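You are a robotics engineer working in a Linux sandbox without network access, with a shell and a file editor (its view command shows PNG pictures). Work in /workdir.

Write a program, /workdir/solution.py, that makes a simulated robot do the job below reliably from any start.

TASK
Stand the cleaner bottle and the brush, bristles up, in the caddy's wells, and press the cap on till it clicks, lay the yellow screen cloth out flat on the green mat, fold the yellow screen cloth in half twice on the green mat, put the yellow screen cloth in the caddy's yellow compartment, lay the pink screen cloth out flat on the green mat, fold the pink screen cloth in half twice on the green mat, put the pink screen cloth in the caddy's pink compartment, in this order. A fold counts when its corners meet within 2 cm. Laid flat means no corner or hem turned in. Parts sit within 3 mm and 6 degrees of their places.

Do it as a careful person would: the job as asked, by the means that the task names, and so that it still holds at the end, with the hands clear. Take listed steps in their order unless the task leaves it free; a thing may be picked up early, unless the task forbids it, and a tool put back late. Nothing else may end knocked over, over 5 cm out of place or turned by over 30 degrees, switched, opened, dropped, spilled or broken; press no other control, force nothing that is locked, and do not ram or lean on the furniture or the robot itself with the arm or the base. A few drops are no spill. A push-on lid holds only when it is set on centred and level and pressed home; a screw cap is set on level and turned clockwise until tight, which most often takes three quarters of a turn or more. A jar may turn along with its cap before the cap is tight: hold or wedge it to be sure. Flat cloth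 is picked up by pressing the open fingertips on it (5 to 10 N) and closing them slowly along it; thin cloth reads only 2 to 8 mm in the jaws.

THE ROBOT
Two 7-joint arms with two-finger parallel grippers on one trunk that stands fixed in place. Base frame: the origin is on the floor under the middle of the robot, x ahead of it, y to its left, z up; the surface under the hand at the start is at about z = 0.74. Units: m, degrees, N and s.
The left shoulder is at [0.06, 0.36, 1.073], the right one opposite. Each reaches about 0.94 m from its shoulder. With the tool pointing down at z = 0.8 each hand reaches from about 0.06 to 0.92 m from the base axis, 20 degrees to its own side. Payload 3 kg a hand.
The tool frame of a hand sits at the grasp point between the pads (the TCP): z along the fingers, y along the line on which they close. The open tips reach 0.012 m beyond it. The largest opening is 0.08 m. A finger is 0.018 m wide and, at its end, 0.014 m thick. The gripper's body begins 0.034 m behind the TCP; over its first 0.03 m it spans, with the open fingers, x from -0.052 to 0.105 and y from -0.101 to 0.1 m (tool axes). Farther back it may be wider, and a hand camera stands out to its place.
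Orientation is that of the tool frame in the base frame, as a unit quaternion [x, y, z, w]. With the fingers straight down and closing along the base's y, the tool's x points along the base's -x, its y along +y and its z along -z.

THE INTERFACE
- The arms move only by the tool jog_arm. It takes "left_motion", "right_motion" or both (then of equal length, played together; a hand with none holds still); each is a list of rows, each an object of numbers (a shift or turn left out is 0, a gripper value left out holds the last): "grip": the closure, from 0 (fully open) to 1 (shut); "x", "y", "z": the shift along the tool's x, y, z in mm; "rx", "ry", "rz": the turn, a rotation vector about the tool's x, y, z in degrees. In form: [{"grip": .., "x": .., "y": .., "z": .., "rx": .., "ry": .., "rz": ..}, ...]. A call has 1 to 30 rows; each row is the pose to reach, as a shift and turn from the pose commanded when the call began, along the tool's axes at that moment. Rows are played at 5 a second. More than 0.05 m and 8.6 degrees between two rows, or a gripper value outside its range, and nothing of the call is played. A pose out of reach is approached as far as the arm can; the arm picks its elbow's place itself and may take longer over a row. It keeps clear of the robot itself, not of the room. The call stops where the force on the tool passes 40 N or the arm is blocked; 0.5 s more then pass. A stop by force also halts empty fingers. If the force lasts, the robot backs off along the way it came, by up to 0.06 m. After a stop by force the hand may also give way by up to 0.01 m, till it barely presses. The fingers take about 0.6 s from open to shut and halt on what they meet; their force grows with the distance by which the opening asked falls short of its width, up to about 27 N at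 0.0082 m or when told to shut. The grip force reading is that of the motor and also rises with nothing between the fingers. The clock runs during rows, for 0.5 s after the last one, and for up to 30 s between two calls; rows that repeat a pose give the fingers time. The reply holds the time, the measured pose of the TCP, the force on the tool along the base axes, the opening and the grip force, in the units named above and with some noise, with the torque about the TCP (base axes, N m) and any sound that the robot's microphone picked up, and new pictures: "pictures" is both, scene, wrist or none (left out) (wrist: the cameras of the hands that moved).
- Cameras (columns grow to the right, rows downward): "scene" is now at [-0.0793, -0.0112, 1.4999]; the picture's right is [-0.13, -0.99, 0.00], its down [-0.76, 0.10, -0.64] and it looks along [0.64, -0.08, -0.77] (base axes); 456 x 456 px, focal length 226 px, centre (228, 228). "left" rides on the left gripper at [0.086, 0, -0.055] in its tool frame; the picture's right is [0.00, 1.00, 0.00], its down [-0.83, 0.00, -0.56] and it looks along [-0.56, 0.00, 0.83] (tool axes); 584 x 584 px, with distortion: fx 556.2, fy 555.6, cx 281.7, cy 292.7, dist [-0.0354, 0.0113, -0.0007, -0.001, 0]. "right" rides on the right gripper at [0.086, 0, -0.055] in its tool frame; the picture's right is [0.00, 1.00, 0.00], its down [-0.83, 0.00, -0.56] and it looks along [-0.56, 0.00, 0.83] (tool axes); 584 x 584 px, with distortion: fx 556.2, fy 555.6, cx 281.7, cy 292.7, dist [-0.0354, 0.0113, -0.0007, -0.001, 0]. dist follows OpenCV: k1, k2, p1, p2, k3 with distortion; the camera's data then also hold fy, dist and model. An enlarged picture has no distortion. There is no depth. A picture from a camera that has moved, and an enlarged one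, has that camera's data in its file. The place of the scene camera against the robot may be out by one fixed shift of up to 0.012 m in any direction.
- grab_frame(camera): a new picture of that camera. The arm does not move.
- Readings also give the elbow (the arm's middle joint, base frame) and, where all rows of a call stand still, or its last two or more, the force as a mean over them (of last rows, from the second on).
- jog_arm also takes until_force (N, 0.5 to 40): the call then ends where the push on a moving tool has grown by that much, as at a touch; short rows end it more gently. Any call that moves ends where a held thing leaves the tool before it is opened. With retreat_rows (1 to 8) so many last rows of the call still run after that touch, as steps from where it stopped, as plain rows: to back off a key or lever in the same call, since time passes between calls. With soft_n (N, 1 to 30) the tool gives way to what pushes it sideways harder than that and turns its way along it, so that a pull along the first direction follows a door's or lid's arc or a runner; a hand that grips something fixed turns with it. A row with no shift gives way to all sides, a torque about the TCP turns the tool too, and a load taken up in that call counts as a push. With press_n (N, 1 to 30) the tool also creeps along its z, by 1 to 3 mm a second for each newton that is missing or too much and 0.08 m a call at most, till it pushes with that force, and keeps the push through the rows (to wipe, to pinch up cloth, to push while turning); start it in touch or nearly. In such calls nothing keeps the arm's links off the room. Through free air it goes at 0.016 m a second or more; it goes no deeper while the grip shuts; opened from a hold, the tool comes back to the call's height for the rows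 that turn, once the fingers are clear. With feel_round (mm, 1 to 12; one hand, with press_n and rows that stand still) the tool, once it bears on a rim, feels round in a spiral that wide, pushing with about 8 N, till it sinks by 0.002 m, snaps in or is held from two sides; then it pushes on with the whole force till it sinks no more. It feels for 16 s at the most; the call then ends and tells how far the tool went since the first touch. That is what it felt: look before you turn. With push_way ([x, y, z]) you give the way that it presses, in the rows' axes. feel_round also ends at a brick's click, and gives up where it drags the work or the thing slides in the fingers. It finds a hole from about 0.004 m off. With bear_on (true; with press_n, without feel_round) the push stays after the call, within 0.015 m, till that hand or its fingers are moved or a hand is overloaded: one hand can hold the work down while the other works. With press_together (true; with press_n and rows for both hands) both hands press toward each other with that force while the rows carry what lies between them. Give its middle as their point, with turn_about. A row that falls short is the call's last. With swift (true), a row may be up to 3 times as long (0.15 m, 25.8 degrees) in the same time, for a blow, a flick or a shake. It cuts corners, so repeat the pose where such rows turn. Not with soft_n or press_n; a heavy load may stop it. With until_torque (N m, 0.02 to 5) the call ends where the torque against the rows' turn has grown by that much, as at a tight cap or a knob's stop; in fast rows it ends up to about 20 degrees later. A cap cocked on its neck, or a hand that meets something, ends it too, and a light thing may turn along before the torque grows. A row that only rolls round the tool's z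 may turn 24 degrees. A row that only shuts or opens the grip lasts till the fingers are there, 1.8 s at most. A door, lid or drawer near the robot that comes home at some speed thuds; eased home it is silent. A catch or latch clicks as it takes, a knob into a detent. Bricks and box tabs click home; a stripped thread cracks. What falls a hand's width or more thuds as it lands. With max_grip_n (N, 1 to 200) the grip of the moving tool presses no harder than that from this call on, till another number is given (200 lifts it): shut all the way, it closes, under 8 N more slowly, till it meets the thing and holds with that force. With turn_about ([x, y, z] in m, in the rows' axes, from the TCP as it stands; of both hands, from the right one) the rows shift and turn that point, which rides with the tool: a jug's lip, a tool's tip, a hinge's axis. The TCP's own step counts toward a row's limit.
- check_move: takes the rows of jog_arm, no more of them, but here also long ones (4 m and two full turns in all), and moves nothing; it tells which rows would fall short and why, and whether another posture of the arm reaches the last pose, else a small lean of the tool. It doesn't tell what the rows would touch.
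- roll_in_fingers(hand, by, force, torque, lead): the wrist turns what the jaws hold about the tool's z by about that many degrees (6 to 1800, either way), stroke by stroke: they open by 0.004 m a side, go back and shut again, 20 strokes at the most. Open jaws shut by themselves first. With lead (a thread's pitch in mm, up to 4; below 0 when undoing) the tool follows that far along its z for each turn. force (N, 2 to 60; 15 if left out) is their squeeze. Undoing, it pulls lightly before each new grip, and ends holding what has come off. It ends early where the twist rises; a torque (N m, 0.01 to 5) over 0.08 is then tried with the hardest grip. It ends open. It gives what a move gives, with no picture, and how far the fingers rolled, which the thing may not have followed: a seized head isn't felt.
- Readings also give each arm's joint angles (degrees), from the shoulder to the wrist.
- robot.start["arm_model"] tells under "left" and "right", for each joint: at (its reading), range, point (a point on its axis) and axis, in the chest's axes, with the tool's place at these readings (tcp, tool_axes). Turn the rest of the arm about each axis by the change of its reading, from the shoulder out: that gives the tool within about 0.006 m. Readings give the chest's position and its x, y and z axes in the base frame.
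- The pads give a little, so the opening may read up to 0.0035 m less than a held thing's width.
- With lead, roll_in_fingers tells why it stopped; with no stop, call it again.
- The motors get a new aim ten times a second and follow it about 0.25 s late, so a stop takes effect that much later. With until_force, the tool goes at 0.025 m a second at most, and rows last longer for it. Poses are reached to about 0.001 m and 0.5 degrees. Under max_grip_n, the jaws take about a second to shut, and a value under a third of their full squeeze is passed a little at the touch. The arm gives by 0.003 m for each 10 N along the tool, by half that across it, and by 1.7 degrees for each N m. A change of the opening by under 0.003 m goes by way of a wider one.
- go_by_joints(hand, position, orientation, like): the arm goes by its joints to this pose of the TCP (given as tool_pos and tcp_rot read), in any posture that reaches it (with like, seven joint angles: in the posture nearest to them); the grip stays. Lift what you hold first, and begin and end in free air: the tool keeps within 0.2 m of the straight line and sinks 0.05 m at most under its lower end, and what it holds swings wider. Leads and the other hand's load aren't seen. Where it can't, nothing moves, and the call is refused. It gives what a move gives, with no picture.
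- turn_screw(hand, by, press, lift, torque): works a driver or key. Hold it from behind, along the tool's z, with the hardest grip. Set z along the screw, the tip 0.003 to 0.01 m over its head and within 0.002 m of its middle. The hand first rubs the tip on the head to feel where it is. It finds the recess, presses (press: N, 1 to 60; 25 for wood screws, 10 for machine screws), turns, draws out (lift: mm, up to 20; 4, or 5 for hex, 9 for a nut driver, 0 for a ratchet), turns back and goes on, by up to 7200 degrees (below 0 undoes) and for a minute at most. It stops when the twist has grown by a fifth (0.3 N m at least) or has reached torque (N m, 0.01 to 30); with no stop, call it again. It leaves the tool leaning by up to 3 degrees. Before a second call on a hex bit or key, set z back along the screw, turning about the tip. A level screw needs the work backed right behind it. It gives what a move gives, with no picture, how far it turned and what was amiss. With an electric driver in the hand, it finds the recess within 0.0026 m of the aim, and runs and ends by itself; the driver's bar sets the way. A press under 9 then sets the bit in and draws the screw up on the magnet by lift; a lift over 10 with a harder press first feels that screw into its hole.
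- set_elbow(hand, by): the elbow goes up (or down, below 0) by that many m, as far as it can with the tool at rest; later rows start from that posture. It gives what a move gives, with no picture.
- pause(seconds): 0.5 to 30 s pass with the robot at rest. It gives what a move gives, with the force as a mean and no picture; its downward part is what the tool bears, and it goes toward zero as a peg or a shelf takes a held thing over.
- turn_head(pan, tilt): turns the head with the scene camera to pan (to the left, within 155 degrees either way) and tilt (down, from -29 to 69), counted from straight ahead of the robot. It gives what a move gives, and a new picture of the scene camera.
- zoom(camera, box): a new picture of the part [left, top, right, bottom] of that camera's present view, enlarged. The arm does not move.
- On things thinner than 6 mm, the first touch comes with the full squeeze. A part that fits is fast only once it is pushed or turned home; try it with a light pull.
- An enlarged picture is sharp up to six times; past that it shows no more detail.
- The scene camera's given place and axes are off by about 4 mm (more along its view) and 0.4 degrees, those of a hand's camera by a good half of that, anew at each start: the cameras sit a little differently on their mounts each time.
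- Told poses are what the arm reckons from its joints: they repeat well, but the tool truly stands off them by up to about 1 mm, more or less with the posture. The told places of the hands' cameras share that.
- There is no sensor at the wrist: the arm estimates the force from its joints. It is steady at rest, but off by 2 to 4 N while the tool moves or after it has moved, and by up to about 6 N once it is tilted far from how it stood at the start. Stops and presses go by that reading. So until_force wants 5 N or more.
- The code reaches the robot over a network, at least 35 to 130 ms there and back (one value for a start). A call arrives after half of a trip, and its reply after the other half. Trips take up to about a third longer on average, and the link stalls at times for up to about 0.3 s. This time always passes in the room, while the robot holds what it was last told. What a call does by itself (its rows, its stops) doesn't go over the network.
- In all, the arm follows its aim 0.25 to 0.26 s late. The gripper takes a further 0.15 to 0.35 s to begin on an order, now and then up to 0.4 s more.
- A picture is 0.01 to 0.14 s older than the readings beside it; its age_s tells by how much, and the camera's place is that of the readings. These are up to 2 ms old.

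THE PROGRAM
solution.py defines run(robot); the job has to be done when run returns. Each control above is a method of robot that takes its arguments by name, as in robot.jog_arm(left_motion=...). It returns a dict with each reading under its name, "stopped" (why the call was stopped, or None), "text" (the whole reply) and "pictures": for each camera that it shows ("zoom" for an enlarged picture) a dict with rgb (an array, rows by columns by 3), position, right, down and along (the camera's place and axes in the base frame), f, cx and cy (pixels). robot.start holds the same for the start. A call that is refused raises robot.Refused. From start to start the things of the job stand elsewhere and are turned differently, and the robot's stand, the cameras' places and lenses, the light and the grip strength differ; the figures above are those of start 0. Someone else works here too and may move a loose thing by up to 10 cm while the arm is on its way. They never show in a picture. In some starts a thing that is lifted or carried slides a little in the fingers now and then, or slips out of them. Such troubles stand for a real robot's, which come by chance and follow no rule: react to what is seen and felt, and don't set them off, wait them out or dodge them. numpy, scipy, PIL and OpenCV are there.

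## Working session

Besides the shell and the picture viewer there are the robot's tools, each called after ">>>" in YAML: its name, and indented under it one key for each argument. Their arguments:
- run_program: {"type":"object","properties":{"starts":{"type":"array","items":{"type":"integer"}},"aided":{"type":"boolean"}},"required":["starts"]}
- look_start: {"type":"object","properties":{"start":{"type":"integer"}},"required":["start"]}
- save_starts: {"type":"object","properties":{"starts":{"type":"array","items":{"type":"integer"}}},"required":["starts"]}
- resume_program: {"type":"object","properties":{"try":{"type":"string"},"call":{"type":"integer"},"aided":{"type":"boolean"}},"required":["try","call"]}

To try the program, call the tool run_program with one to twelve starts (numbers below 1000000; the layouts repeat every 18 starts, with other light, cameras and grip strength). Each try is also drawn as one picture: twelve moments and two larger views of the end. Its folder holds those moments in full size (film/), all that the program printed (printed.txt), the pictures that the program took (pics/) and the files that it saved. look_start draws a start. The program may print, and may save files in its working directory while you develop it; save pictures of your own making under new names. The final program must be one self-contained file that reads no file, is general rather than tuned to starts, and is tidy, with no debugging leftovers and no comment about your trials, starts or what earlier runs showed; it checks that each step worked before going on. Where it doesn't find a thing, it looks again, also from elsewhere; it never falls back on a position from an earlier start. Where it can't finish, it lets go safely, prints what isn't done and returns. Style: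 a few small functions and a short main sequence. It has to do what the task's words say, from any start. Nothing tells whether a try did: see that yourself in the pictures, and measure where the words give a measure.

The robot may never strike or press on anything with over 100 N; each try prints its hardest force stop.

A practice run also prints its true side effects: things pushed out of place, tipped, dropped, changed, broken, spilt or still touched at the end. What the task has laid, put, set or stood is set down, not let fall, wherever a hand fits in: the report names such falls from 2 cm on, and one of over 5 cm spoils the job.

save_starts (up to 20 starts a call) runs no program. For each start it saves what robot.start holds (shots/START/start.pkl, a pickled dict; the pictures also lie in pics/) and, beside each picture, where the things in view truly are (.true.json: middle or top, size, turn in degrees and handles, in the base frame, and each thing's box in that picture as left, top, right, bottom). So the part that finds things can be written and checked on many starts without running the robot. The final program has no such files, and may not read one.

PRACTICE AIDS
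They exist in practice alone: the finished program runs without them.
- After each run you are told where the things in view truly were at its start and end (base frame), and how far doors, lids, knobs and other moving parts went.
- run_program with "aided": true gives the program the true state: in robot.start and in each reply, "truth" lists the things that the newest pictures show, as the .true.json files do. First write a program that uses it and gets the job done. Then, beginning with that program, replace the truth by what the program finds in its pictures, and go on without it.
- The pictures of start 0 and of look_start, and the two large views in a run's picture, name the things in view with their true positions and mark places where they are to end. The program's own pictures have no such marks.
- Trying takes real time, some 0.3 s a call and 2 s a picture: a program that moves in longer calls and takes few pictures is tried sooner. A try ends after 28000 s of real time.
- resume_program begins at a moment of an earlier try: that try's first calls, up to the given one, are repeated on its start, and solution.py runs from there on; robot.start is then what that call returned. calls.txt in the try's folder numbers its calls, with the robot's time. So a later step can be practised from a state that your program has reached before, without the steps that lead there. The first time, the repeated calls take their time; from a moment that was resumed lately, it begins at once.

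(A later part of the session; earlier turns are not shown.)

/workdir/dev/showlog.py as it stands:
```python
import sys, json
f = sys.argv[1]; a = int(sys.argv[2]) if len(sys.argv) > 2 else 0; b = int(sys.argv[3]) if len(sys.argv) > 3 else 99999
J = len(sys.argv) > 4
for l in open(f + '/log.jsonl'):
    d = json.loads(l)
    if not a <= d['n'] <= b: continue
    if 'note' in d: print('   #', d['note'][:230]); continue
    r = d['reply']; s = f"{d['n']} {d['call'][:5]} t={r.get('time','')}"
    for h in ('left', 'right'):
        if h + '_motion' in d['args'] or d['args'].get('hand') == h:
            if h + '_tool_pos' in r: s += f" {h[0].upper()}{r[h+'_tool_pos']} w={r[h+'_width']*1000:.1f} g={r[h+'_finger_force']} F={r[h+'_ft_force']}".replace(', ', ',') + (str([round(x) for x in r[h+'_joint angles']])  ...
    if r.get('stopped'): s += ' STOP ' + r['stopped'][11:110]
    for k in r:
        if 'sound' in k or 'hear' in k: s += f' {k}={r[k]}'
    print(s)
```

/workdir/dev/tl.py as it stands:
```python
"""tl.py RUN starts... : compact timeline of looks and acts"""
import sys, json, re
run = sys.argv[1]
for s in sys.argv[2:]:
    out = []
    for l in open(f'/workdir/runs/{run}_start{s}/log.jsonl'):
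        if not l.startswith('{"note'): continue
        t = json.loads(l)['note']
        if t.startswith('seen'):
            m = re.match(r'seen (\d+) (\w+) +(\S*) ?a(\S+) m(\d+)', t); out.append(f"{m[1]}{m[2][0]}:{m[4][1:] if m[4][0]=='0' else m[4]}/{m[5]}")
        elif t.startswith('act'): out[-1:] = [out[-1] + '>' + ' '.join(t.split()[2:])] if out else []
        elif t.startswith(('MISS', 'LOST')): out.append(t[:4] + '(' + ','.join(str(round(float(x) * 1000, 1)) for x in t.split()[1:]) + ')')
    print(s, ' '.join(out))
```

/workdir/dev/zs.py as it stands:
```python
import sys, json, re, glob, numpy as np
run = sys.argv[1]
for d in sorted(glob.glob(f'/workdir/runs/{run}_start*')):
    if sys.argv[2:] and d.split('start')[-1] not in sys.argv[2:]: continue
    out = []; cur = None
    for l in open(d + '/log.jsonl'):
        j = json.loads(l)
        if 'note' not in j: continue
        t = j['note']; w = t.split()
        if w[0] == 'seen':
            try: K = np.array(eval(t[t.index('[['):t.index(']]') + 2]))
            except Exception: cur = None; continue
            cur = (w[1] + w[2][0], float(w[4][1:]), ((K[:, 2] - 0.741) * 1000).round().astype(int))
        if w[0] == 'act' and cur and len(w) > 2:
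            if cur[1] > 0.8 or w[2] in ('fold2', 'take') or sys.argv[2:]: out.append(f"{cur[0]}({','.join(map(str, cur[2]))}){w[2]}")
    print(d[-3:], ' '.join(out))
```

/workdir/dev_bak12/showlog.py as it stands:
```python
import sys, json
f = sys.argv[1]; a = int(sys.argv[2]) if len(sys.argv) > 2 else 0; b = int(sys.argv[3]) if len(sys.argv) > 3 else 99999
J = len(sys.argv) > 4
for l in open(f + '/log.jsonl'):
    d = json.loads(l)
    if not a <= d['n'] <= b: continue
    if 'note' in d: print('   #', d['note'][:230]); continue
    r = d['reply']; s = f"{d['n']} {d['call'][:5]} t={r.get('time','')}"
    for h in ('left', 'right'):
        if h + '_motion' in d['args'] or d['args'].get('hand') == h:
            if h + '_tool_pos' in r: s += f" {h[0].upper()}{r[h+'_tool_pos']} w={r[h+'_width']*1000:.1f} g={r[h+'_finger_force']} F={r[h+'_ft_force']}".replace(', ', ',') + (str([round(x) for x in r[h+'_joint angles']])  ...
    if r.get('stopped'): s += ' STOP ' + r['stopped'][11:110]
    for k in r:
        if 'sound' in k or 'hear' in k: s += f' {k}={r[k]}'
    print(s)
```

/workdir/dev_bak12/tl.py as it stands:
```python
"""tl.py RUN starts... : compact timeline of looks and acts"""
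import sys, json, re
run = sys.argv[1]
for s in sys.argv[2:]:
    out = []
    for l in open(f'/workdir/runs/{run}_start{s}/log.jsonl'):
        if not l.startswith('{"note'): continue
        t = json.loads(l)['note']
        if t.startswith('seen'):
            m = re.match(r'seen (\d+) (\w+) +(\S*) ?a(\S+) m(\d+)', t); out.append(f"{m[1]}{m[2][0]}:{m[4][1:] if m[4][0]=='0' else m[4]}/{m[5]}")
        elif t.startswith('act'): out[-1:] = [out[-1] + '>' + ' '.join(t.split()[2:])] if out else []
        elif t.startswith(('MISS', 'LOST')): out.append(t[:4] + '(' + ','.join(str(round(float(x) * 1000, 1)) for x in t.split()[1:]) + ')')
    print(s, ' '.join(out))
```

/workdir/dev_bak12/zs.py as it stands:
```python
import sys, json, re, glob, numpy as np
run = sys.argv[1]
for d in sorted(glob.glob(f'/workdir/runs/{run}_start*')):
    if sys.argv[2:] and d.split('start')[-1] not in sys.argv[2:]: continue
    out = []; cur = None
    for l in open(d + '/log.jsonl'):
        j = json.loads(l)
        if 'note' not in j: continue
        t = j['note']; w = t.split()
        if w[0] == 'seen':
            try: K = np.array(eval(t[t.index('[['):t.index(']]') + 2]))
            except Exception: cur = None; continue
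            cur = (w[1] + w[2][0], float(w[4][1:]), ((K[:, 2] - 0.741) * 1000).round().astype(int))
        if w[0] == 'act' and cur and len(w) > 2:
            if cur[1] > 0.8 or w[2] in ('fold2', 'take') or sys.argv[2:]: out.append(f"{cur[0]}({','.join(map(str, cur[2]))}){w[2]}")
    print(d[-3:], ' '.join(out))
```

```bash
cd /workdir; python3 dev/zs.py 087 | fold -w 230; python3 dev/tl.py 087 129 131 130 132 143 135| fold -w 230; python3 dev/showlog.py runs/087_start133 22 70 | cut -c1-260
```

```text
127 9y(6,0,0,11)stroke 10y(3,0,0,9)fold1 11y(5,0,0,11)fold2 12y(0,1,2,14)take 18p(0,1,0,7)turn-85 19p(0,2,2,7)h0.8F 20p(8,3,0,5)turn-88 21p(2,3,0,5)c2.4F 22p(0,3,0,5)stroke 23p(0,3,0,5)fold1 24p(2,4,0,0)fold2 25p(3,0,1,1)take
129 5y(0,0,4,0)turn-158 7y(0,0,4,0)turn13 8y(0,0,3,0)c2.1F 9y(0,0,0,0)stroke 10y(0,0,0,0)fold1 15y(0,4,0,0)stroke 16y(0,4,0,0)fold1 17y(0,5,2,0)fold2 18y(1,0,4,2)take 25p(2,0,0,0)stroke 26p(2,0,0,0)fold1 31p(0,5,0,8)stroke 32p(0,5
,0,7)fold1 35p(0,4,0,5)stroke 36p(0,4,0,5)fold1 37p(0,5,0,5)c2.0F 38p(0,7,0,5)turn-174 40p(0,5,0,9)stroke 41p(0,7,0,9)fold1 42p(1,0,0,11)fold2 43p(3,2,1,0)take
130 5y(0,0,0,0)stroke 6y(0,0,0,0)fold1 7y(0,0,0,3)fold2 8y(0,0,0,3)fold2 11y(0,0,0,0)stroke 12y(0,0,0,0)c2.0F 13y(0,0,0,0)stroke 14y(0,0,0,0)fold1 15y(0,2,2,0)fold2 16y(3,4,0,2)take 22p(8,0,1,0)stroke 23p(6,0,1,0)c2.4F 24p(1,0,0,0
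)stroke 25p(1,0,0,0)fold1 30p(0,2,10,0)c1.7F 31p(0,2,13,0)c2.2F 32p(0,14,12,0)turn177 34p(0,0,0,1)stroke 35p(0,0,0,1)fold1 36p(0,3,1,0)fold2 37p(2,0,4,3)take
131 10y(0,5,0,0)turn-142 12y(0,0,0,0)turn-99 14y(0,10,0,0)c1.6F 15y(0,11,1,0)stroke 16y(0,11,0,0)fold1 30y(0,0,4,7)turn-173 32y(0,0,5,18)stroke 33y(0,0,5,18)fold1 34y(0,5,6,21)fold2 35y(4,0,0,26)take
132 5y(0,0,0,0)c1.7F 6y(0,1,0,0)c2.0F 7y(0,0,0,0)turn-168 8y(0,0,0,0)c2.2F 9y(0,0,0,0)stroke 10y(0,0,0,0)fold1 11y(0,2,1,0)fold2 12y(1,0,3,2)take 28p(0,13,0,0)c2.5F 29p(7,10,0,0)stroke 30p(6,10,0,0)fold1 31p(10,0,3,4)fold2 32p(12,
1,0,0)take
133 
134 6y(0,0,3,0)turn-177 8y(0,0,0,0)stroke 9y(0,0,0,0)fold1 15y(0,0,0,0)turn84 16y(0,1,0,0)c2.7F 17y(0,0,1,0)stroke 18y(0,0,2,0)fold1 19y(0,2,7,0)fold2 20y(1,3,0,0)take 26p(0,0,0,9)stroke 27p(0,0,0,7)fold1 28p(0,0,0,10)fold2 29p(0,
0,2,13)take
135 5y(0,0,0,3)stroke 6y(0,0,0,3)c2.1F 7y(0,0,0,0)stroke 8y(0,0,0,0)fold1 9y(0,2,2,0)fold2 10y(1,4,0,0)take 18p(0,0,1,0)turn-91 20p(0,0,3,0)stroke 21p(0,0,3,0)c2.5F 22p(0,0,1,0)stroke 23p(0,0,1,0)fold1 24p(0,1,3,1)fold2 25p(1,0,0,
3)take
137 10y(15,0,0,9)c1.7F 11y(5,0,0,6)stroke 12y(5,0,0,6)fold1 13y(0,2,3,0)fold2 14y(3,4,0,2)take 20p(2,0,0,12)c1.1F 21p(0,0,0,12)turn175 23p(0,0,0,12)c1.9F 24p(2,0,0,10)stroke 25p(1,0,0,10)fold1 26p(6,3,1,0)fold2 27p(9,0,1,2)take
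139 5y(0,0,0,4)stroke 6y(0,0,0,4)fold1 7y(0,1,1,0)fold2 8y(2,2,0,1)take 14p(0,0,5,0)stroke 15p(0,0,5,0)fold1 16p(0,0,8,2)fold2 17p(1,2,11,0)take
143 15y(0,0,2,10)turn175 17y(0,0,4,8)stroke 18y(0,0,4,8)fold1 19y(0,0,4,0)fold2 20y(7,8,0,4)take 28p(0,11,4,0)c1.7F 29p(0,8,2,0)stroke 30p(0,8,2,0)fold1 31p(2,0,0,2)fold2 32p(3,4,4,6)take
151 6y(0,2,0,0)stroke 7y(0,2,0,0)fold1 8y(1,3,0,0)fold2 9y(0,7,2,1)take 16p(0,3,0,0)turn-176 18p(1,2,0,5)stroke 19p(1,2,0,5)fold1 20p(4,0,0,7)fold2 21p(7,1,0,0)take
129 0p:.27/41>drag 1p:.21/28>aside 2y:.21/35>drag 3y:.35/86>h0.5F 4y:.67/30>c1.0F 5y:.81/41>turn-158 6y:.63/22>c1.4N 7y:.94/13>turn13 8y:.96/9>c2.1F 9y:1.01/6>stroke 10y:1.01/5>fold1 11y:.52/13> 12y:.52/14>c1.8F 13y:.54/67>c1.8F 1
4y:.69/5>c2.0N 15y:1.02/4>stroke 16y:1.02/4>fold1 17y:.51/5>fold2 18y:.26/4>take 19y:.32/15>stowed 20p:.21/26>drag 21p:.33/50>x0.1 22p:.42/37>h0.7F 23p:.64/57>turn-94 24p:.57/88>c0.9F 25p:.95/8>stroke 26p:.95/8>fold1 27p:.52/68> 2
8p:.53/70>c1.8F 29p:.63/11>c2.1F 30p:.68/5>c2.2N 31p:.99/5>stroke 32p:1.00/4>fold1 33p:.50/10> 34p:.50/10>c1.8N 35p:.96/8>stroke 36p:.97/8>fold1 MISS(2.4,11.5) 37p:.94/9>c2.0F 38p:.94/19>turn-174 39p:.78/12>c2.4F 40p:1.00/4>stroke
 41p:1.00/4>fold1 42p:.51/5>fold2 43p:.26/4>take
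131 0p:.28/39>drag 1p:.17/19>aside 2y:.21/35>drag 3y:.37/44>x0.2 4y:.39/62>h0.7N 5y:.46/35>x0.2 6y:.28/55>drag 7y:.34/97>h0.5F 8y:.47/22>x0.1 9y:.43/32>h0.5F 10y:.92/20>turn-142 11y:.79/15>c1.7F 12y:.84/18>turn-99 13y:.76/23>h0.6N
 14y:.84/18>c1.6F 15y:.96/10>stroke 16y:.96/10>fold1 17y:.54/25> 18y:.54/25>c1.9F 19y:.56/7>c2.3F 20y:.55/7>c1.9N 21y:.46/57>h0.4F 22y:.42/50>drag 23y:.55/53>h0.7F 24y:.70/39>h0.7F 25y:.73/27>h0.8F 26y:.73/20>h0.6N 27y:.67/28>c0.5
F 28y:.72/10>c0.8N 29y:.78/11>c1.4F 30y:.96/27>turn-173 31y:.77/19>c2.2F 32y:1.00/5>stroke 33y:1.01/4>fold1 34y:.52/3>fold2 35y:.27/6>take 36y:.30/12>stowed 37p:.17/20>drag 38p:.36/51>x0.1
130 0p:.27/41>drag 1p:.26/28>aside 2y:.21/35>drag 3y:.44/118>h0.3F 4y:.71/35>c1.9N 5y:.99/5>stroke 6y:1.00/4>fold1 7y:.50/10>fold2 MISS(2.7) 8y:.50/10>fold2 MISS(2.5) 9y:.50/12> 10y:.50/12>c1.7N 11y:1.00/5>stroke 12y:1.00/5>c2.0F 
13y:1.00/7>stroke 14y:.99/7>fold1 15y:.51/5>fold2 16y:.27/6>take 17y:.29/15>stowed 18p:.26/27>drag 19p:.32/35>drag 20p:.45/136>h0.2F 21p:.69/100>c1.8N 22p:.95/8>stroke 23p:.95/7>c2.4F 24p:.98/6>stroke 25p:.98/6>fold1 26p:.51/15> 2
7p:.51/15>c1.9F 28p:.62/9>c2.6F 29p:.74/8>c2.1F 30p:.87/6>c1.7F MISS(2.7,0.0) 31p:.87/6>c2.2F 32p:.87/5>turn177 33p:.71/46>c2.4F 34p:.99/5>stroke 35p:.99/4>fold1 36p:.51/5>fold2 37p:.26/3>take 38p:.28/12>stowed
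132 0p:.29/54>aside 1y:.20/32>drag 2y:.31/42>x0.1 3y:.64/19>c2.0F MISS(0.0,2.7) 4y:.65/24>c2.0F 5y:.91/9>c1.7F 6y:.95/6>c2.0F 7y:.92/18>turn-168 8y:.87/12>c2.2F 9y:.99/6>stroke 10y:.99/6>fold1 11y:.50/4>fold2 12y:.26/3>take 13y:.2
9/14>stowed 14p:.29/54>drag 15p:.30/35>x0.1 16p:.31/53>h0.4F 17p:.42/65>h0.7N LOST(0.0,2.7) 18p:.25/57>drag 19p:.31/32>h0.2F 20p:.40/69>x0.1 21p:.35/67>drag 22p:.37/54>x0.1 23p:.26/62>drag 24p:.27/26>drag 25p:.25/57>drag 26p:.36/6
8>h0.2N 27p:.46/51>c0.7F 28p:.89/16>c2.5F 29p:.98/5>stroke 30p:.98/4>fold1 31p:.50/5>fold2 32p:.25/5>take 33p:.30/8>stowed
143 0p:.32/39>drag 1p:.22/57>aside 2y:.21/34>drag 3y:.27/21>drag 4y:.29/30>drag 5y:.33/81>h0.4F 6y:.45/50>x0.1 7y:.39/44>drag 8y:.47/65>h0.4N 9y:.52/28>h0.4N LOST(9.2,13.6) 10y:.24/110>drag 11y:.32/94>x0.1 12y:.42/45>h0.6F 13y:.63
/27>turn96 14y:.59/39>c1.1F 15y:.94/14>turn175 16y:.77/20>c1.8F 17y:1.00/6>stroke 18y:1.00/7>fold1 19y:.50/8>fold2 20y:.27/6>take 21y:.29/18>stowed 22p:.22/53>drag MISS(0.0) 23p:.24/61>drag 24p:.32/38>h0.2N 25p:.40/49>turn74 26p:.
42/52>h0.9F 27p:.69/28>c1.2N 28p:.86/16>c1.7F 29p:.99/7>stroke 30p:.99/7>fold1 31p:.51/5>fold2 32p:.26/3>take 33p:.30/28>stowed
135 0p:.27/41>drag 1p:.22/36>aside 2y:.21/35>drag 3y:.36/46>x0.2 4y:.58/34>c1.1F 5y:.96/23>stroke 6y:.97/23>c2.1F 7y:1.00/5>stroke 8y:1.01/5>fold1 9y:.52/6>fold2 10y:.27/5>take 11y:.29/18>stowed 12p:.22/37>drag 13p:.33/48>h0.3N 14
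p:.49/37>h0.4F 15p:.40/60>drag 16p:.30/90>x0.1 17p:.62/48>c0.3F 18p:.93/13>turn-91 19p:.71/25>c1.5N 20p:.97/7>stroke 21p:.97/7>c2.5F 22p:.98/11>stroke 23p:.98/10>fold1 24p:.51/5>fold2 25p:.26/5>take 26p:.29/14>stowed
22 jog_a t=47.0 R[0.5536,-0.3304,0.8984] w=46.5 g=0.1 F=[0.5,1.1,-1.8]
23 jog_a t=49.6 R[0.5213,-0.355,1.1108] w=80.0 g=0.1 F=[0.4,0.8,-1.1]
   # parts bottle [-0.2, 0.1] z0.744 t0 cap [1.1, 0.6] z0.744 t0
24 jog_a t=52.1 R[0.3738,-0.4105,1.0571] w=80.0 g=0.1 F=[-1.2,0.4,-2.5]
   # parts bottle [2.4, 1.4] z0.744 t0 brush [0.8, -1.0] z0.744 t0 cap [0.7, -1.4] z0.744 t0
   # DONE standing the brush in it 52
25 jog_a t=54.6 R[0.5238,-0.3505,1.1111] w=80.0 g=0.1 F=[-0.8,0.0,-0.9]
   # parts bottle [-0.4, -0.2] z0.744 t0 cap [1.0, -0.1] z0.744 t0
26 jog_a t=57.7 R[0.3745,-0.1706,0.8986] w=80.0 g=0.0 F=[-0.3,1.3,-2.2]
   # parts cap [1.8, -0.5] z0.744 t0
27 jog_a t=59.8 R[0.3776,-0.1696,0.7668] w=44.0 g=0.0 F=[0.0,0.5,-0.3]
28 jog_a t=61.1 R[0.3776,-0.1698,0.7669] w=26.7 g=19.8 F=[0.5,0.0,-0.8]
29 jog_a t=63.4 R[0.3837,-0.1878,0.8973] w=0.0 g=15.2 F=[0.8,0.4,-1.3] STOP row 9 (right hand): the held thing left the tool; the commanded pose is now the measured one
30 jog_a t=64.6 R[0.3835,-0.1873,0.8974] w=44.0 g=0.0 F=[0.7,0.3,-0.5]
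31 jog_a t=65.5 R[0.3833,-0.1872,0.9375] w=44.0 g=0.0 F=[-0.3,1.7,-1.8]
32 jog_a t=66.5 R[0.3833,-0.1873,1.0004] w=44.0 g=0.0 F=[-0.2,1.7,-1.4]
33 go_by t=68.6 R[0.53,-0.2622,1.0303] w=44.0 g=0.0 F=[-0.1,1.2,-2.3]
34 jog_a t=70.2 R[0.523,-0.3539,1.1107] w=80.0 g=0.0 F=[-0.5,1.5,-2.1]
   # parts bottle [-0.4, 0.1] z0.744 t0 cap [4.8, -0.1] z0.739 t90
35 jog_a t=73.2 R[0.3996,-0.1405,0.8989] w=80.0 g=0.1 F=[0.4,0.1,-1.7]
   # parts cap [3.9, -0.4] z0.739 t90
36 jog_a t=75.4 R[0.3998,-0.1415,0.766] w=44.0 g=0.1 F=[0.0,1.0,-1.6]
37 jog_a t=77.1 R[0.3997,-0.1417,0.7663] w=38.0 g=20.0 F=[0.2,0.7,-1.7]
38 jog_a t=78.7 R[0.3996,-0.1417,0.7663] w=44.0 g=0.0 F=[0.1,0.7,-1.6]
39 jog_a t=79.9 R[0.4002,-0.1418,0.8997] w=44.0 g=0.0 F=[0.9,1.0,-1.0]
40 jog_a t=82.5 R[0.5238,-0.3538,1.1113] w=80.0 g=0.0 F=[0.6,0.0,-0.4]
   # parts bottle [-0.1, 1.0] z0.744 t0 cap [4.4, -0.1] z0.74 t90
41 jog_a t=85.4 R[0.4029,-0.1401,0.8987] w=80.0 g=0.1 F=[-0.2,1.6,-1.2]
   # parts cap [3.7, -0.5] z0.74 t90
42 jog_a t=87.5 R[0.404,-0.1404,0.7658] w=44.0 g=0.0 F=[1.6,0.6,-1.7]
43 jog_a t=89.3 R[0.4038,-0.1405,0.766] w=37.2 g=20.3 F=[1.4,0.8,-2.1]
44 jog_a t=90.5 R[0.4038,-0.1405,0.766] w=44.2 g=0.0 F=[1.5,0.7,-2.1]
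45 jog_a t=91.8 R[0.4035,-0.1404,0.8986] w=44.2 g=0.1 F=[1.8,0.3,-3.2]
46 jog_a t=94.4 R[0.5241,-0.3539,1.1105] w=80.0 g=0.0 F=[0.6,1.0,-2.6]
   # parts bottle [0.1, 0.4] z0.744 t0 cap [3.4, -2.7] z0.743 t90
47 jog_a t=97.3 R[0.4031,-0.1403,0.8995] w=80.0 g=0.1 F=[0.3,1.1,-2.1]
   # parts cap [3.2, -0.5] z0.743 t90
48 jog_a t=99.4 R[0.4042,-0.1391,0.7665] w=44.0 g=0.0 F=[-0.7,2.2,-3.0]
49 jog_a t=100.9 R[0.4042,-0.1391,0.7665] w=26.7 g=19.7 F=[-0.1,2.5,-2.6]
50 jog_a t=104.5 R[0.445,-0.3314,0.8981] w=26.7 g=19.6 F=[1.2,1.1,-1.1]
51 jog_a t=106.2 R[0.4451,-0.3314,0.8838] w=26.7 g=20.4 F=[1.4,0.6,-0.5] STOP row 5 (right hand): the force on the tool changed by as much as was asked; the commanded pose now l
   # lowered 0.0278 None
52 jog_a t=123.4 R[0.4405,-0.3315,0.8835] w=26.2 g=20.1 F=[1.9,0.4,6.5]
   # felt 0.0187 None
53 jog_a t=124.4 R[0.4399,-0.3315,0.8949] w=26.2 g=20.1 F=[0.0,1.2,-2.9]
54 jog_a t=126.0 R[0.4402,-0.3316,0.8829] w=26.2 g=20.4 F=[1.1,0.0,0.2] STOP row 5 (right hand): the force on the tool changed by as much as was asked; the commanded pose now l
   # lowered 0.0269 None
55 jog_a t=143.2 R[0.4428,-0.3272,0.8836] w=26.2 g=19.9 F=[-1.7,0.5,7.3]
   # felt 0.0189 None
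56 jog_a t=144.4 R[0.4426,-0.3288,0.8959] w=26.2 g=20.2 F=[1.1,1.1,-2.6]
57 jog_a t=146.0 R[0.4424,-0.3285,0.8831] w=26.2 g=20.5 F=[0.4,1.0,0.9] STOP row 5 (right hand): the force on the tool changed by as much as was asked; the commanded pose now l
   # lowered 0.0271 None
58 jog_a t=163.0 R[0.4442,-0.3234,0.8832] w=26.0 g=20.3 F=[-1.2,-1.3,5.9]
   # felt 0.0184 None
59 jog_a t=164.3 R[0.4425,-0.3332,0.8955] w=26.0 g=19.8 F=[-0.9,1.0,-0.9]
60 jog_a t=165.9 R[0.4429,-0.3334,0.883] w=26.0 g=19.7 F=[-0.2,1.1,-1.1] STOP row 5 (right hand): the force on the tool changed by as much as was asked; the commanded pose now l
   # lowered 0.027 None
61 jog_a t=183.1 R[0.4456,-0.3285,0.8834] w=26.0 g=20.2 F=[-1.8,-0.9,5.8]
   # felt 0.0186 None
62 jog_a t=184.2 R[0.445,-0.3286,0.8946] w=26.0 g=20.2 F=[0.4,0.3,-2.5]
63 jog_a t=185.8 R[0.4453,-0.3285,0.8828] w=26.0 g=19.8 F=[-0.7,1.0,0.6] STOP row 5 (right hand): the force on the tool changed by as much as was asked; the commanded pose now l
   # lowered 0.0268 None
64 jog_a t=203.1 R[0.4484,-0.3244,0.883] w=26.0 g=19.9 F=[-0.4,0.0,6.3]
   # felt 0.0182 None
65 jog_a t=204.3 R[0.4448,-0.3331,0.8957] w=26.0 g=20.0 F=[-0.5,1.9,-2.0]
66 jog_a t=205.9 R[0.4456,-0.3329,0.8829] w=26.0 g=19.8 F=[-0.3,0.6,-0.9] STOP row 5 (right hand): the force on the tool changed by as much as was asked; the commanded pose now l
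   # lowered 0.0269 None
67 jog_a t=222.9 R[0.4475,-0.328,0.8831] w=26.0 g=19.7 F=[-0.7,-1.5,6.5]
   # felt 0.0183 None
68 jog_a t=224.0 R[0.4468,-0.3313,0.8962] w=26.0 g=20.0 F=[0.7,-0.5,-0.9]
69 jog_a t=225.6 R[0.4464,-0.3313,0.8825] w=26.0 g=19.9 F=[0.2,0.1,0.0] STOP row 5 (right hand): the force on the tool changed by as much as was asked; the commanded pose now l
   # lowered 0.0265 None
70 jog_a t=242.7 R[0.4485,-0.3262,0.8829] w=26.0 g=19.9 F=[-0.9,0.2,5.5]
   # felt 0.0181 None
```

```bash
cd /workdir; python3 - <<'EOF'
import cv2,numpy as np
L=[(137,28),(151,22),(143,33),(135,26),(132,33),(127,26),(132,13),(134,21),(135,11),(130,17),(137,15),(129,19)]
ims=[]
for s,k in L:
    im=cv2.imread(f'runs/087_start{s}/o{k}.jpg')[110:370,110:370]
    im=cv2.resize(im,(330,330),interpolation=cv2.INTER_CUBIC)
    g=im.astype(np.float32); m=g[120:210,120:210].mean(); im=np.clip((g-m)*1.7+140,0,255).astype(np.uint8)
    cv2.putText(im,f'{s}.{k}',(2,20),0,0.6,(255,255,0),2); ims.append(im)
cv2.imwrite('view/a.png',np.vstack([np.hstack(ims[i:i+4]) for i in (0,4,8)]))
EOF
cat dev/h18.py; cat dev/kit.py
```

```text
def rolled(yaw, pitch, roll):
    y, p, r = Rot.from_euler('ZXY', [yaw, roll, -pitch], degrees=True).as_euler('ZYX', degrees=True)
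    return y, -p, r

def run(robot):
    robot, bench, start, tag = resumed(robot); name = 'yellow'
    P.update(snaps=1, pin=0.023, curl=0.008, pf=6, level=0, stages=1, course=OVER_WALL, speed=0.08, dy=0.005, skip=('shut',), side=0, off=0, mode='div', dz=0.8); P.update(VAR); print(VAR)
    ring = bench.outline_in(bench.picture("left"), name, np.array([bench.mat[0] + 0.15, bench.room()[1] + 0.1])); seen(bench, name, ring)
    corners = quad(ring)
    a, b = max(zip(corners, np.roll(corners, -1, axis=0)), key=lambda side: sum(side) @ towards(SECOND_FOLD))
    middle, inward = (a + b) / 2 + unit(b - a) * P['off'], perp(unit(b - a))
    P['snaps'] = 0; P['gy'] = 135 if P['mode'] == 'near' else 45
    ok = grip_crease(bench, middle, inward)
    P['snaps'] = 1
    def state(tag):
        bench.robot.grab_frame(camera='scene')
        t = truth(bench.robot.last_truth, 'yellow screen cloth'); K = np.array(t['own_corners']); p = bench.measured('right')
        R = Rot.from_euler('z', 90 - p[3], degrees=True)
        print(tag, max(round(1000 * np.linalg.norm(K[i] - K[j])) for i, j in combinations(range(4), 2)), (R.apply(K.mean(0) - p[:3]) * 1000).round().astype(int).tolist(),
              str((R.apply(K - K.mean(0)) * 1000).round().astype(int).tolist()).replace(' ', ''), t['top_z'])
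    if P['stages']: state('shut')
    bench.move({'right': [(*(middle + inward * 0.07), 0.85, KEEP, KEEP, 0), (*(middle + inward * 0.12), 0.94)]}, speed=0.1, smooth=3)
    if P['stages']: state('hang')
    wall, angle = in_caddy(bench.caddy, np.add(COMPARTMENTS[name], (0.096, P['dy'] - P['off']))), bench.caddy[2]
    course = [(*(wall + towards(angle) * beyond), z, *(rolled if P['level'] else lambda *a: a)(angle + 90, -12, roll)) for beyond, z, roll in P['course']]
    att = rolled if P['level'] else lambda *a: a
    if P['mode'] == 'far':
        wall = in_caddy(bench.caddy, np.add(COMPARTMENTS['pink'], (0.096, P['dy'] - P['off'])))
        C = list(P['course'][:4]) + [(-0.14, P['dz'] + 0.005, -8)] + [(b - 0.194, min(z, P['dz']), r) for b, z, r in P['course'][4:]]
        course = [(*(wall + towards(angle) * beyond), z, *att(angle + 90, -12, roll)) for beyond, z, roll in C]
    if P['mode'] == 'near':
        wall = in_caddy(bench.caddy, np.add(COMPARTMENTS['yellow'], (-0.096, P['dy'] - 0.005 + P['off'])))
        course = [(*(wall - towards(angle) * beyond), z, *att(angle + 90, -12, -roll * P.get('rs', 0))) for beyond, z, roll in P['course']]
    bench.move({'right': course[:1]}, speed=0.12, smooth=4)
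    if P['side']:
        bench.move({'left': [P['side']]}, pictures='wrist')
    if P['stages']:
        state('over')
        for i, c in enumerate(course[1:]):
            bench.move({'right': [c]}, speed=P['speed'], smooth=2); state(f'c{i + 1}')
    else:
        bench.move({'right': course[1:]}, speed=P['speed'], smooth=3); state('laid')
    bench.move({'right': [()]}, opening=0.02)
    bench.move({'right': [(KEEP, KEEP, 0.9)]}); state('end')
    bench.cloth_in_caddy(name); show(bench, {}, "")


# ---------------------------------------------------------------- bottle, brush and cap

HOVER = FLOOR + 0.155       # TCP height from which the fingers clear every part
VIEWS = ((0.44, 90, -10), (0.36, 50, 8), (0.36, 115, 8), (0.4, 10, -10))       # height, yaw, pitch
ASIDE = sorted((0.0027 * (i * towards(0) + j * towards(60)) for i, j in product(range(-2, 3), repeat=2)), key=np.linalg.norm)


def height_of(part):
    return part.sections[-1][2] / 1000


def in_well(bench, part, place):
    return dist(place, bench.well(part)) < 0.012


def parts_seen(bench, pic):
    """The parts that stand upright, by name."""
    pic, found, behind = balanced(pic, bench.caddy), {}, []
    for part in (BOTTLE, BRUSH, CAP):
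        shapes = [part, sunk(part)] if part.well else [part]
        sights = [sight(pic, shape, bench.caddy, behind) for shape in shapes]
        sights = [s for s, shape in zip(sights, shapes) if s and s.match > 0.6
                  and (not part.well or (shape is not part) == in_well(bench, part, s.foot))]
        if sights:
            found[part.name] = sights[0].foot
            behind.append(painted(pic, part, sights[0].foot))
    check(bench, 'parts', found)
    bench.places.update(found)
    return found


def survey(bench, wanted):
    """Looks over the caddy, from one side after another until the wanted part is seen. Gives its place."""
    for view in VIEWS:
        found = parts_seen(bench, bench.look_at_caddy(*view))
        if wanted.name in found:
            return found[wanted.name]
    raise Failed(f'the {wanted.name} is not to be seen standing')


def others_than(bench, part):
    """Place and top of the other tall parts."""
    return [(bench.places[other.name][:2], FLOOR + height_of(other)) for other in (BOTTLE, BRUSH)
            if other is not part and other.name in bench.places]


def free_yaw(bench, part, place):
    """The hand's heading that keeps it clear of taller parts, and its fingers of the caddy's walls."""
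    z = place[2] + part.grip_height
    taller = [at - place[:2] for at, top in others_than(bench, part) if top > z + 0.025]
    walls = [in_caddy(bench.caddy, rectangle(middle, 0.096, 0.094)) for middle in COMPARTMENTS.values() if z < RIM + 0.015]

    def clearance(yaw):
        ahead, across = towards(yaw), towards(yaw + 90)
        gaps = [max(way @ ahead - 0.052, -way @ ahead - 0.105, abs(way @ across) - 0.101) - 0.013 for way in taller]
        gaps += [abs(depth_in(wall, place[:2] + across * offset)) - 0.012 for wall in walls for offset in (-0.03, 0.03)]
        return min(gaps + [0.02]) - abs(yaw - 90) * 1e-5
    return max(range(0, 161, 10), key=clearance)


def held(bench):
    return bench.width('right') > 0.008


def take(bench, part):
    """Takes a standing part from above, after a last look from close by. True if it is in the fingers."""
    for _ in range(3):
        place = bench.places[part.name]
        bench.move({'right': [(*place[:2], HOVER, free_yaw(bench, part, place), 0, 0)]}, opening=0.08, pictures='wrist')
        if part.name not in parts_seen(bench, bench.picture('right')):
            return False
        if dist(place, bench.places[part.name]) < 0.015:
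            break
    place = bench.places[part.name]
    reply = bench.move({'right': [(*place[:2], HOVER - 0.005), (*place[:2], FLOOR + part.grip_height)]},
                       speed=0.1, opening=part.grip_width + 0.018)
    if not reply['stopped']:
        bench.move({'right': [()]}, opening=0, max_grip_n=200)
    if abs(bench.width('right') - part.grip_width) < 0.006:
        return True
    let_go(bench, part)
    return False


def let_go(bench, part):
    bench.move({'right': [()]}, opening=part.grip_width + 0.018)
    bench.move({'right': [(KEEP, KEEP, max(HOVER, bench.pose('right')[2] + 0.04))]})


def carry(bench, part, goal, over):
    """Brings the held part over the goal, its foot just above the height over and the parts on its way."""
    way = np.linspace(bench.pose('right')[:2], goal[:2], 20)
    tops = [top for at, top in others_than(bench, part) if np.linalg.norm(way - at, axis=1).min() < 0.06]
    z = max(over, *tops, RIM) + 0.014 + part.grip_height
    bench.move({'right': [(KEEP, KEEP, z), (*goal[:2], z, free_yaw(bench, part, goal))]}, speed=0.12, smooth=2)


def lower(bench, part, z):
    """Lowers the held part until it bears on something. Gives how far its foot then is above z."""
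    bench.move({'right': [(KEEP, KEEP, z + part.grip_height - 0.003)]}, speed=0.025, until_force=6)
    note(bench, 'lowered', round(bench.pose('right')[2] - part.grip_height - z, 4), bench.state.get('heard'))
    return bench.pose('right')[2] - part.grip_height - z


def fit(bench, part, goal, over, sits):
    """Tries the held part at the goal and round about it until it sits; else it is put back. Then it is let go."""
    origin, done = bench.places[part.name], False
    carry(bench, part, goal, over)
    for aside in ASIDE[:19 if part.well else 7]:
        if not held(bench):
            break
        if aside.any():
            z = max(bench.pose('right')[2], over + part.grip_height) + 0.006
            bench.move({'right': [(KEEP, KEEP, z), goal[:2] + aside]}, speed=0.05)
        done = held(bench) and sits(lower(bench, part, goal[2]))
        if done:
            break
    if held(bench) and not done:
        carry(bench, part, origin, over)
        lower(bench, part, FLOOR)
    let_go(bench, part)
    return done


def stand_in_well(bench, part):
    for _ in range(6):
        if in_well(bench, part, survey(bench, part)):
            return
        if take(bench, part):
            fit(bench, part, np.r_[bench.well(part), FLOOR], RIM, lambda gap: gap < 0.02 and held(bench))
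    raise Failed(f'the {part.name} does not go into its well')


def press_cap_on(bench):
    def clicks(_):
        if 'snap' not in bench.sounds and held(bench):
            bench.play({'right': [bench.pose('right')] * 5}, press_n=25, feel_round=5)
            note(bench, 'felt', round(bench.pose('right')[2] - CAP.grip_height - FLOOR - 0.09, 4), bench.state.get('heard'))
        return 'snap' in bench.sounds

    for _ in range(5):
        survey(bench, CAP)
        bench.sounds = ''
        if take(bench, CAP) and fit(bench, CAP, bench.places['bottle'] + UP * 0.09, FLOOR + height_of(BOTTLE), clicks):
            return
    raise Failed('the cap does not click on')
```

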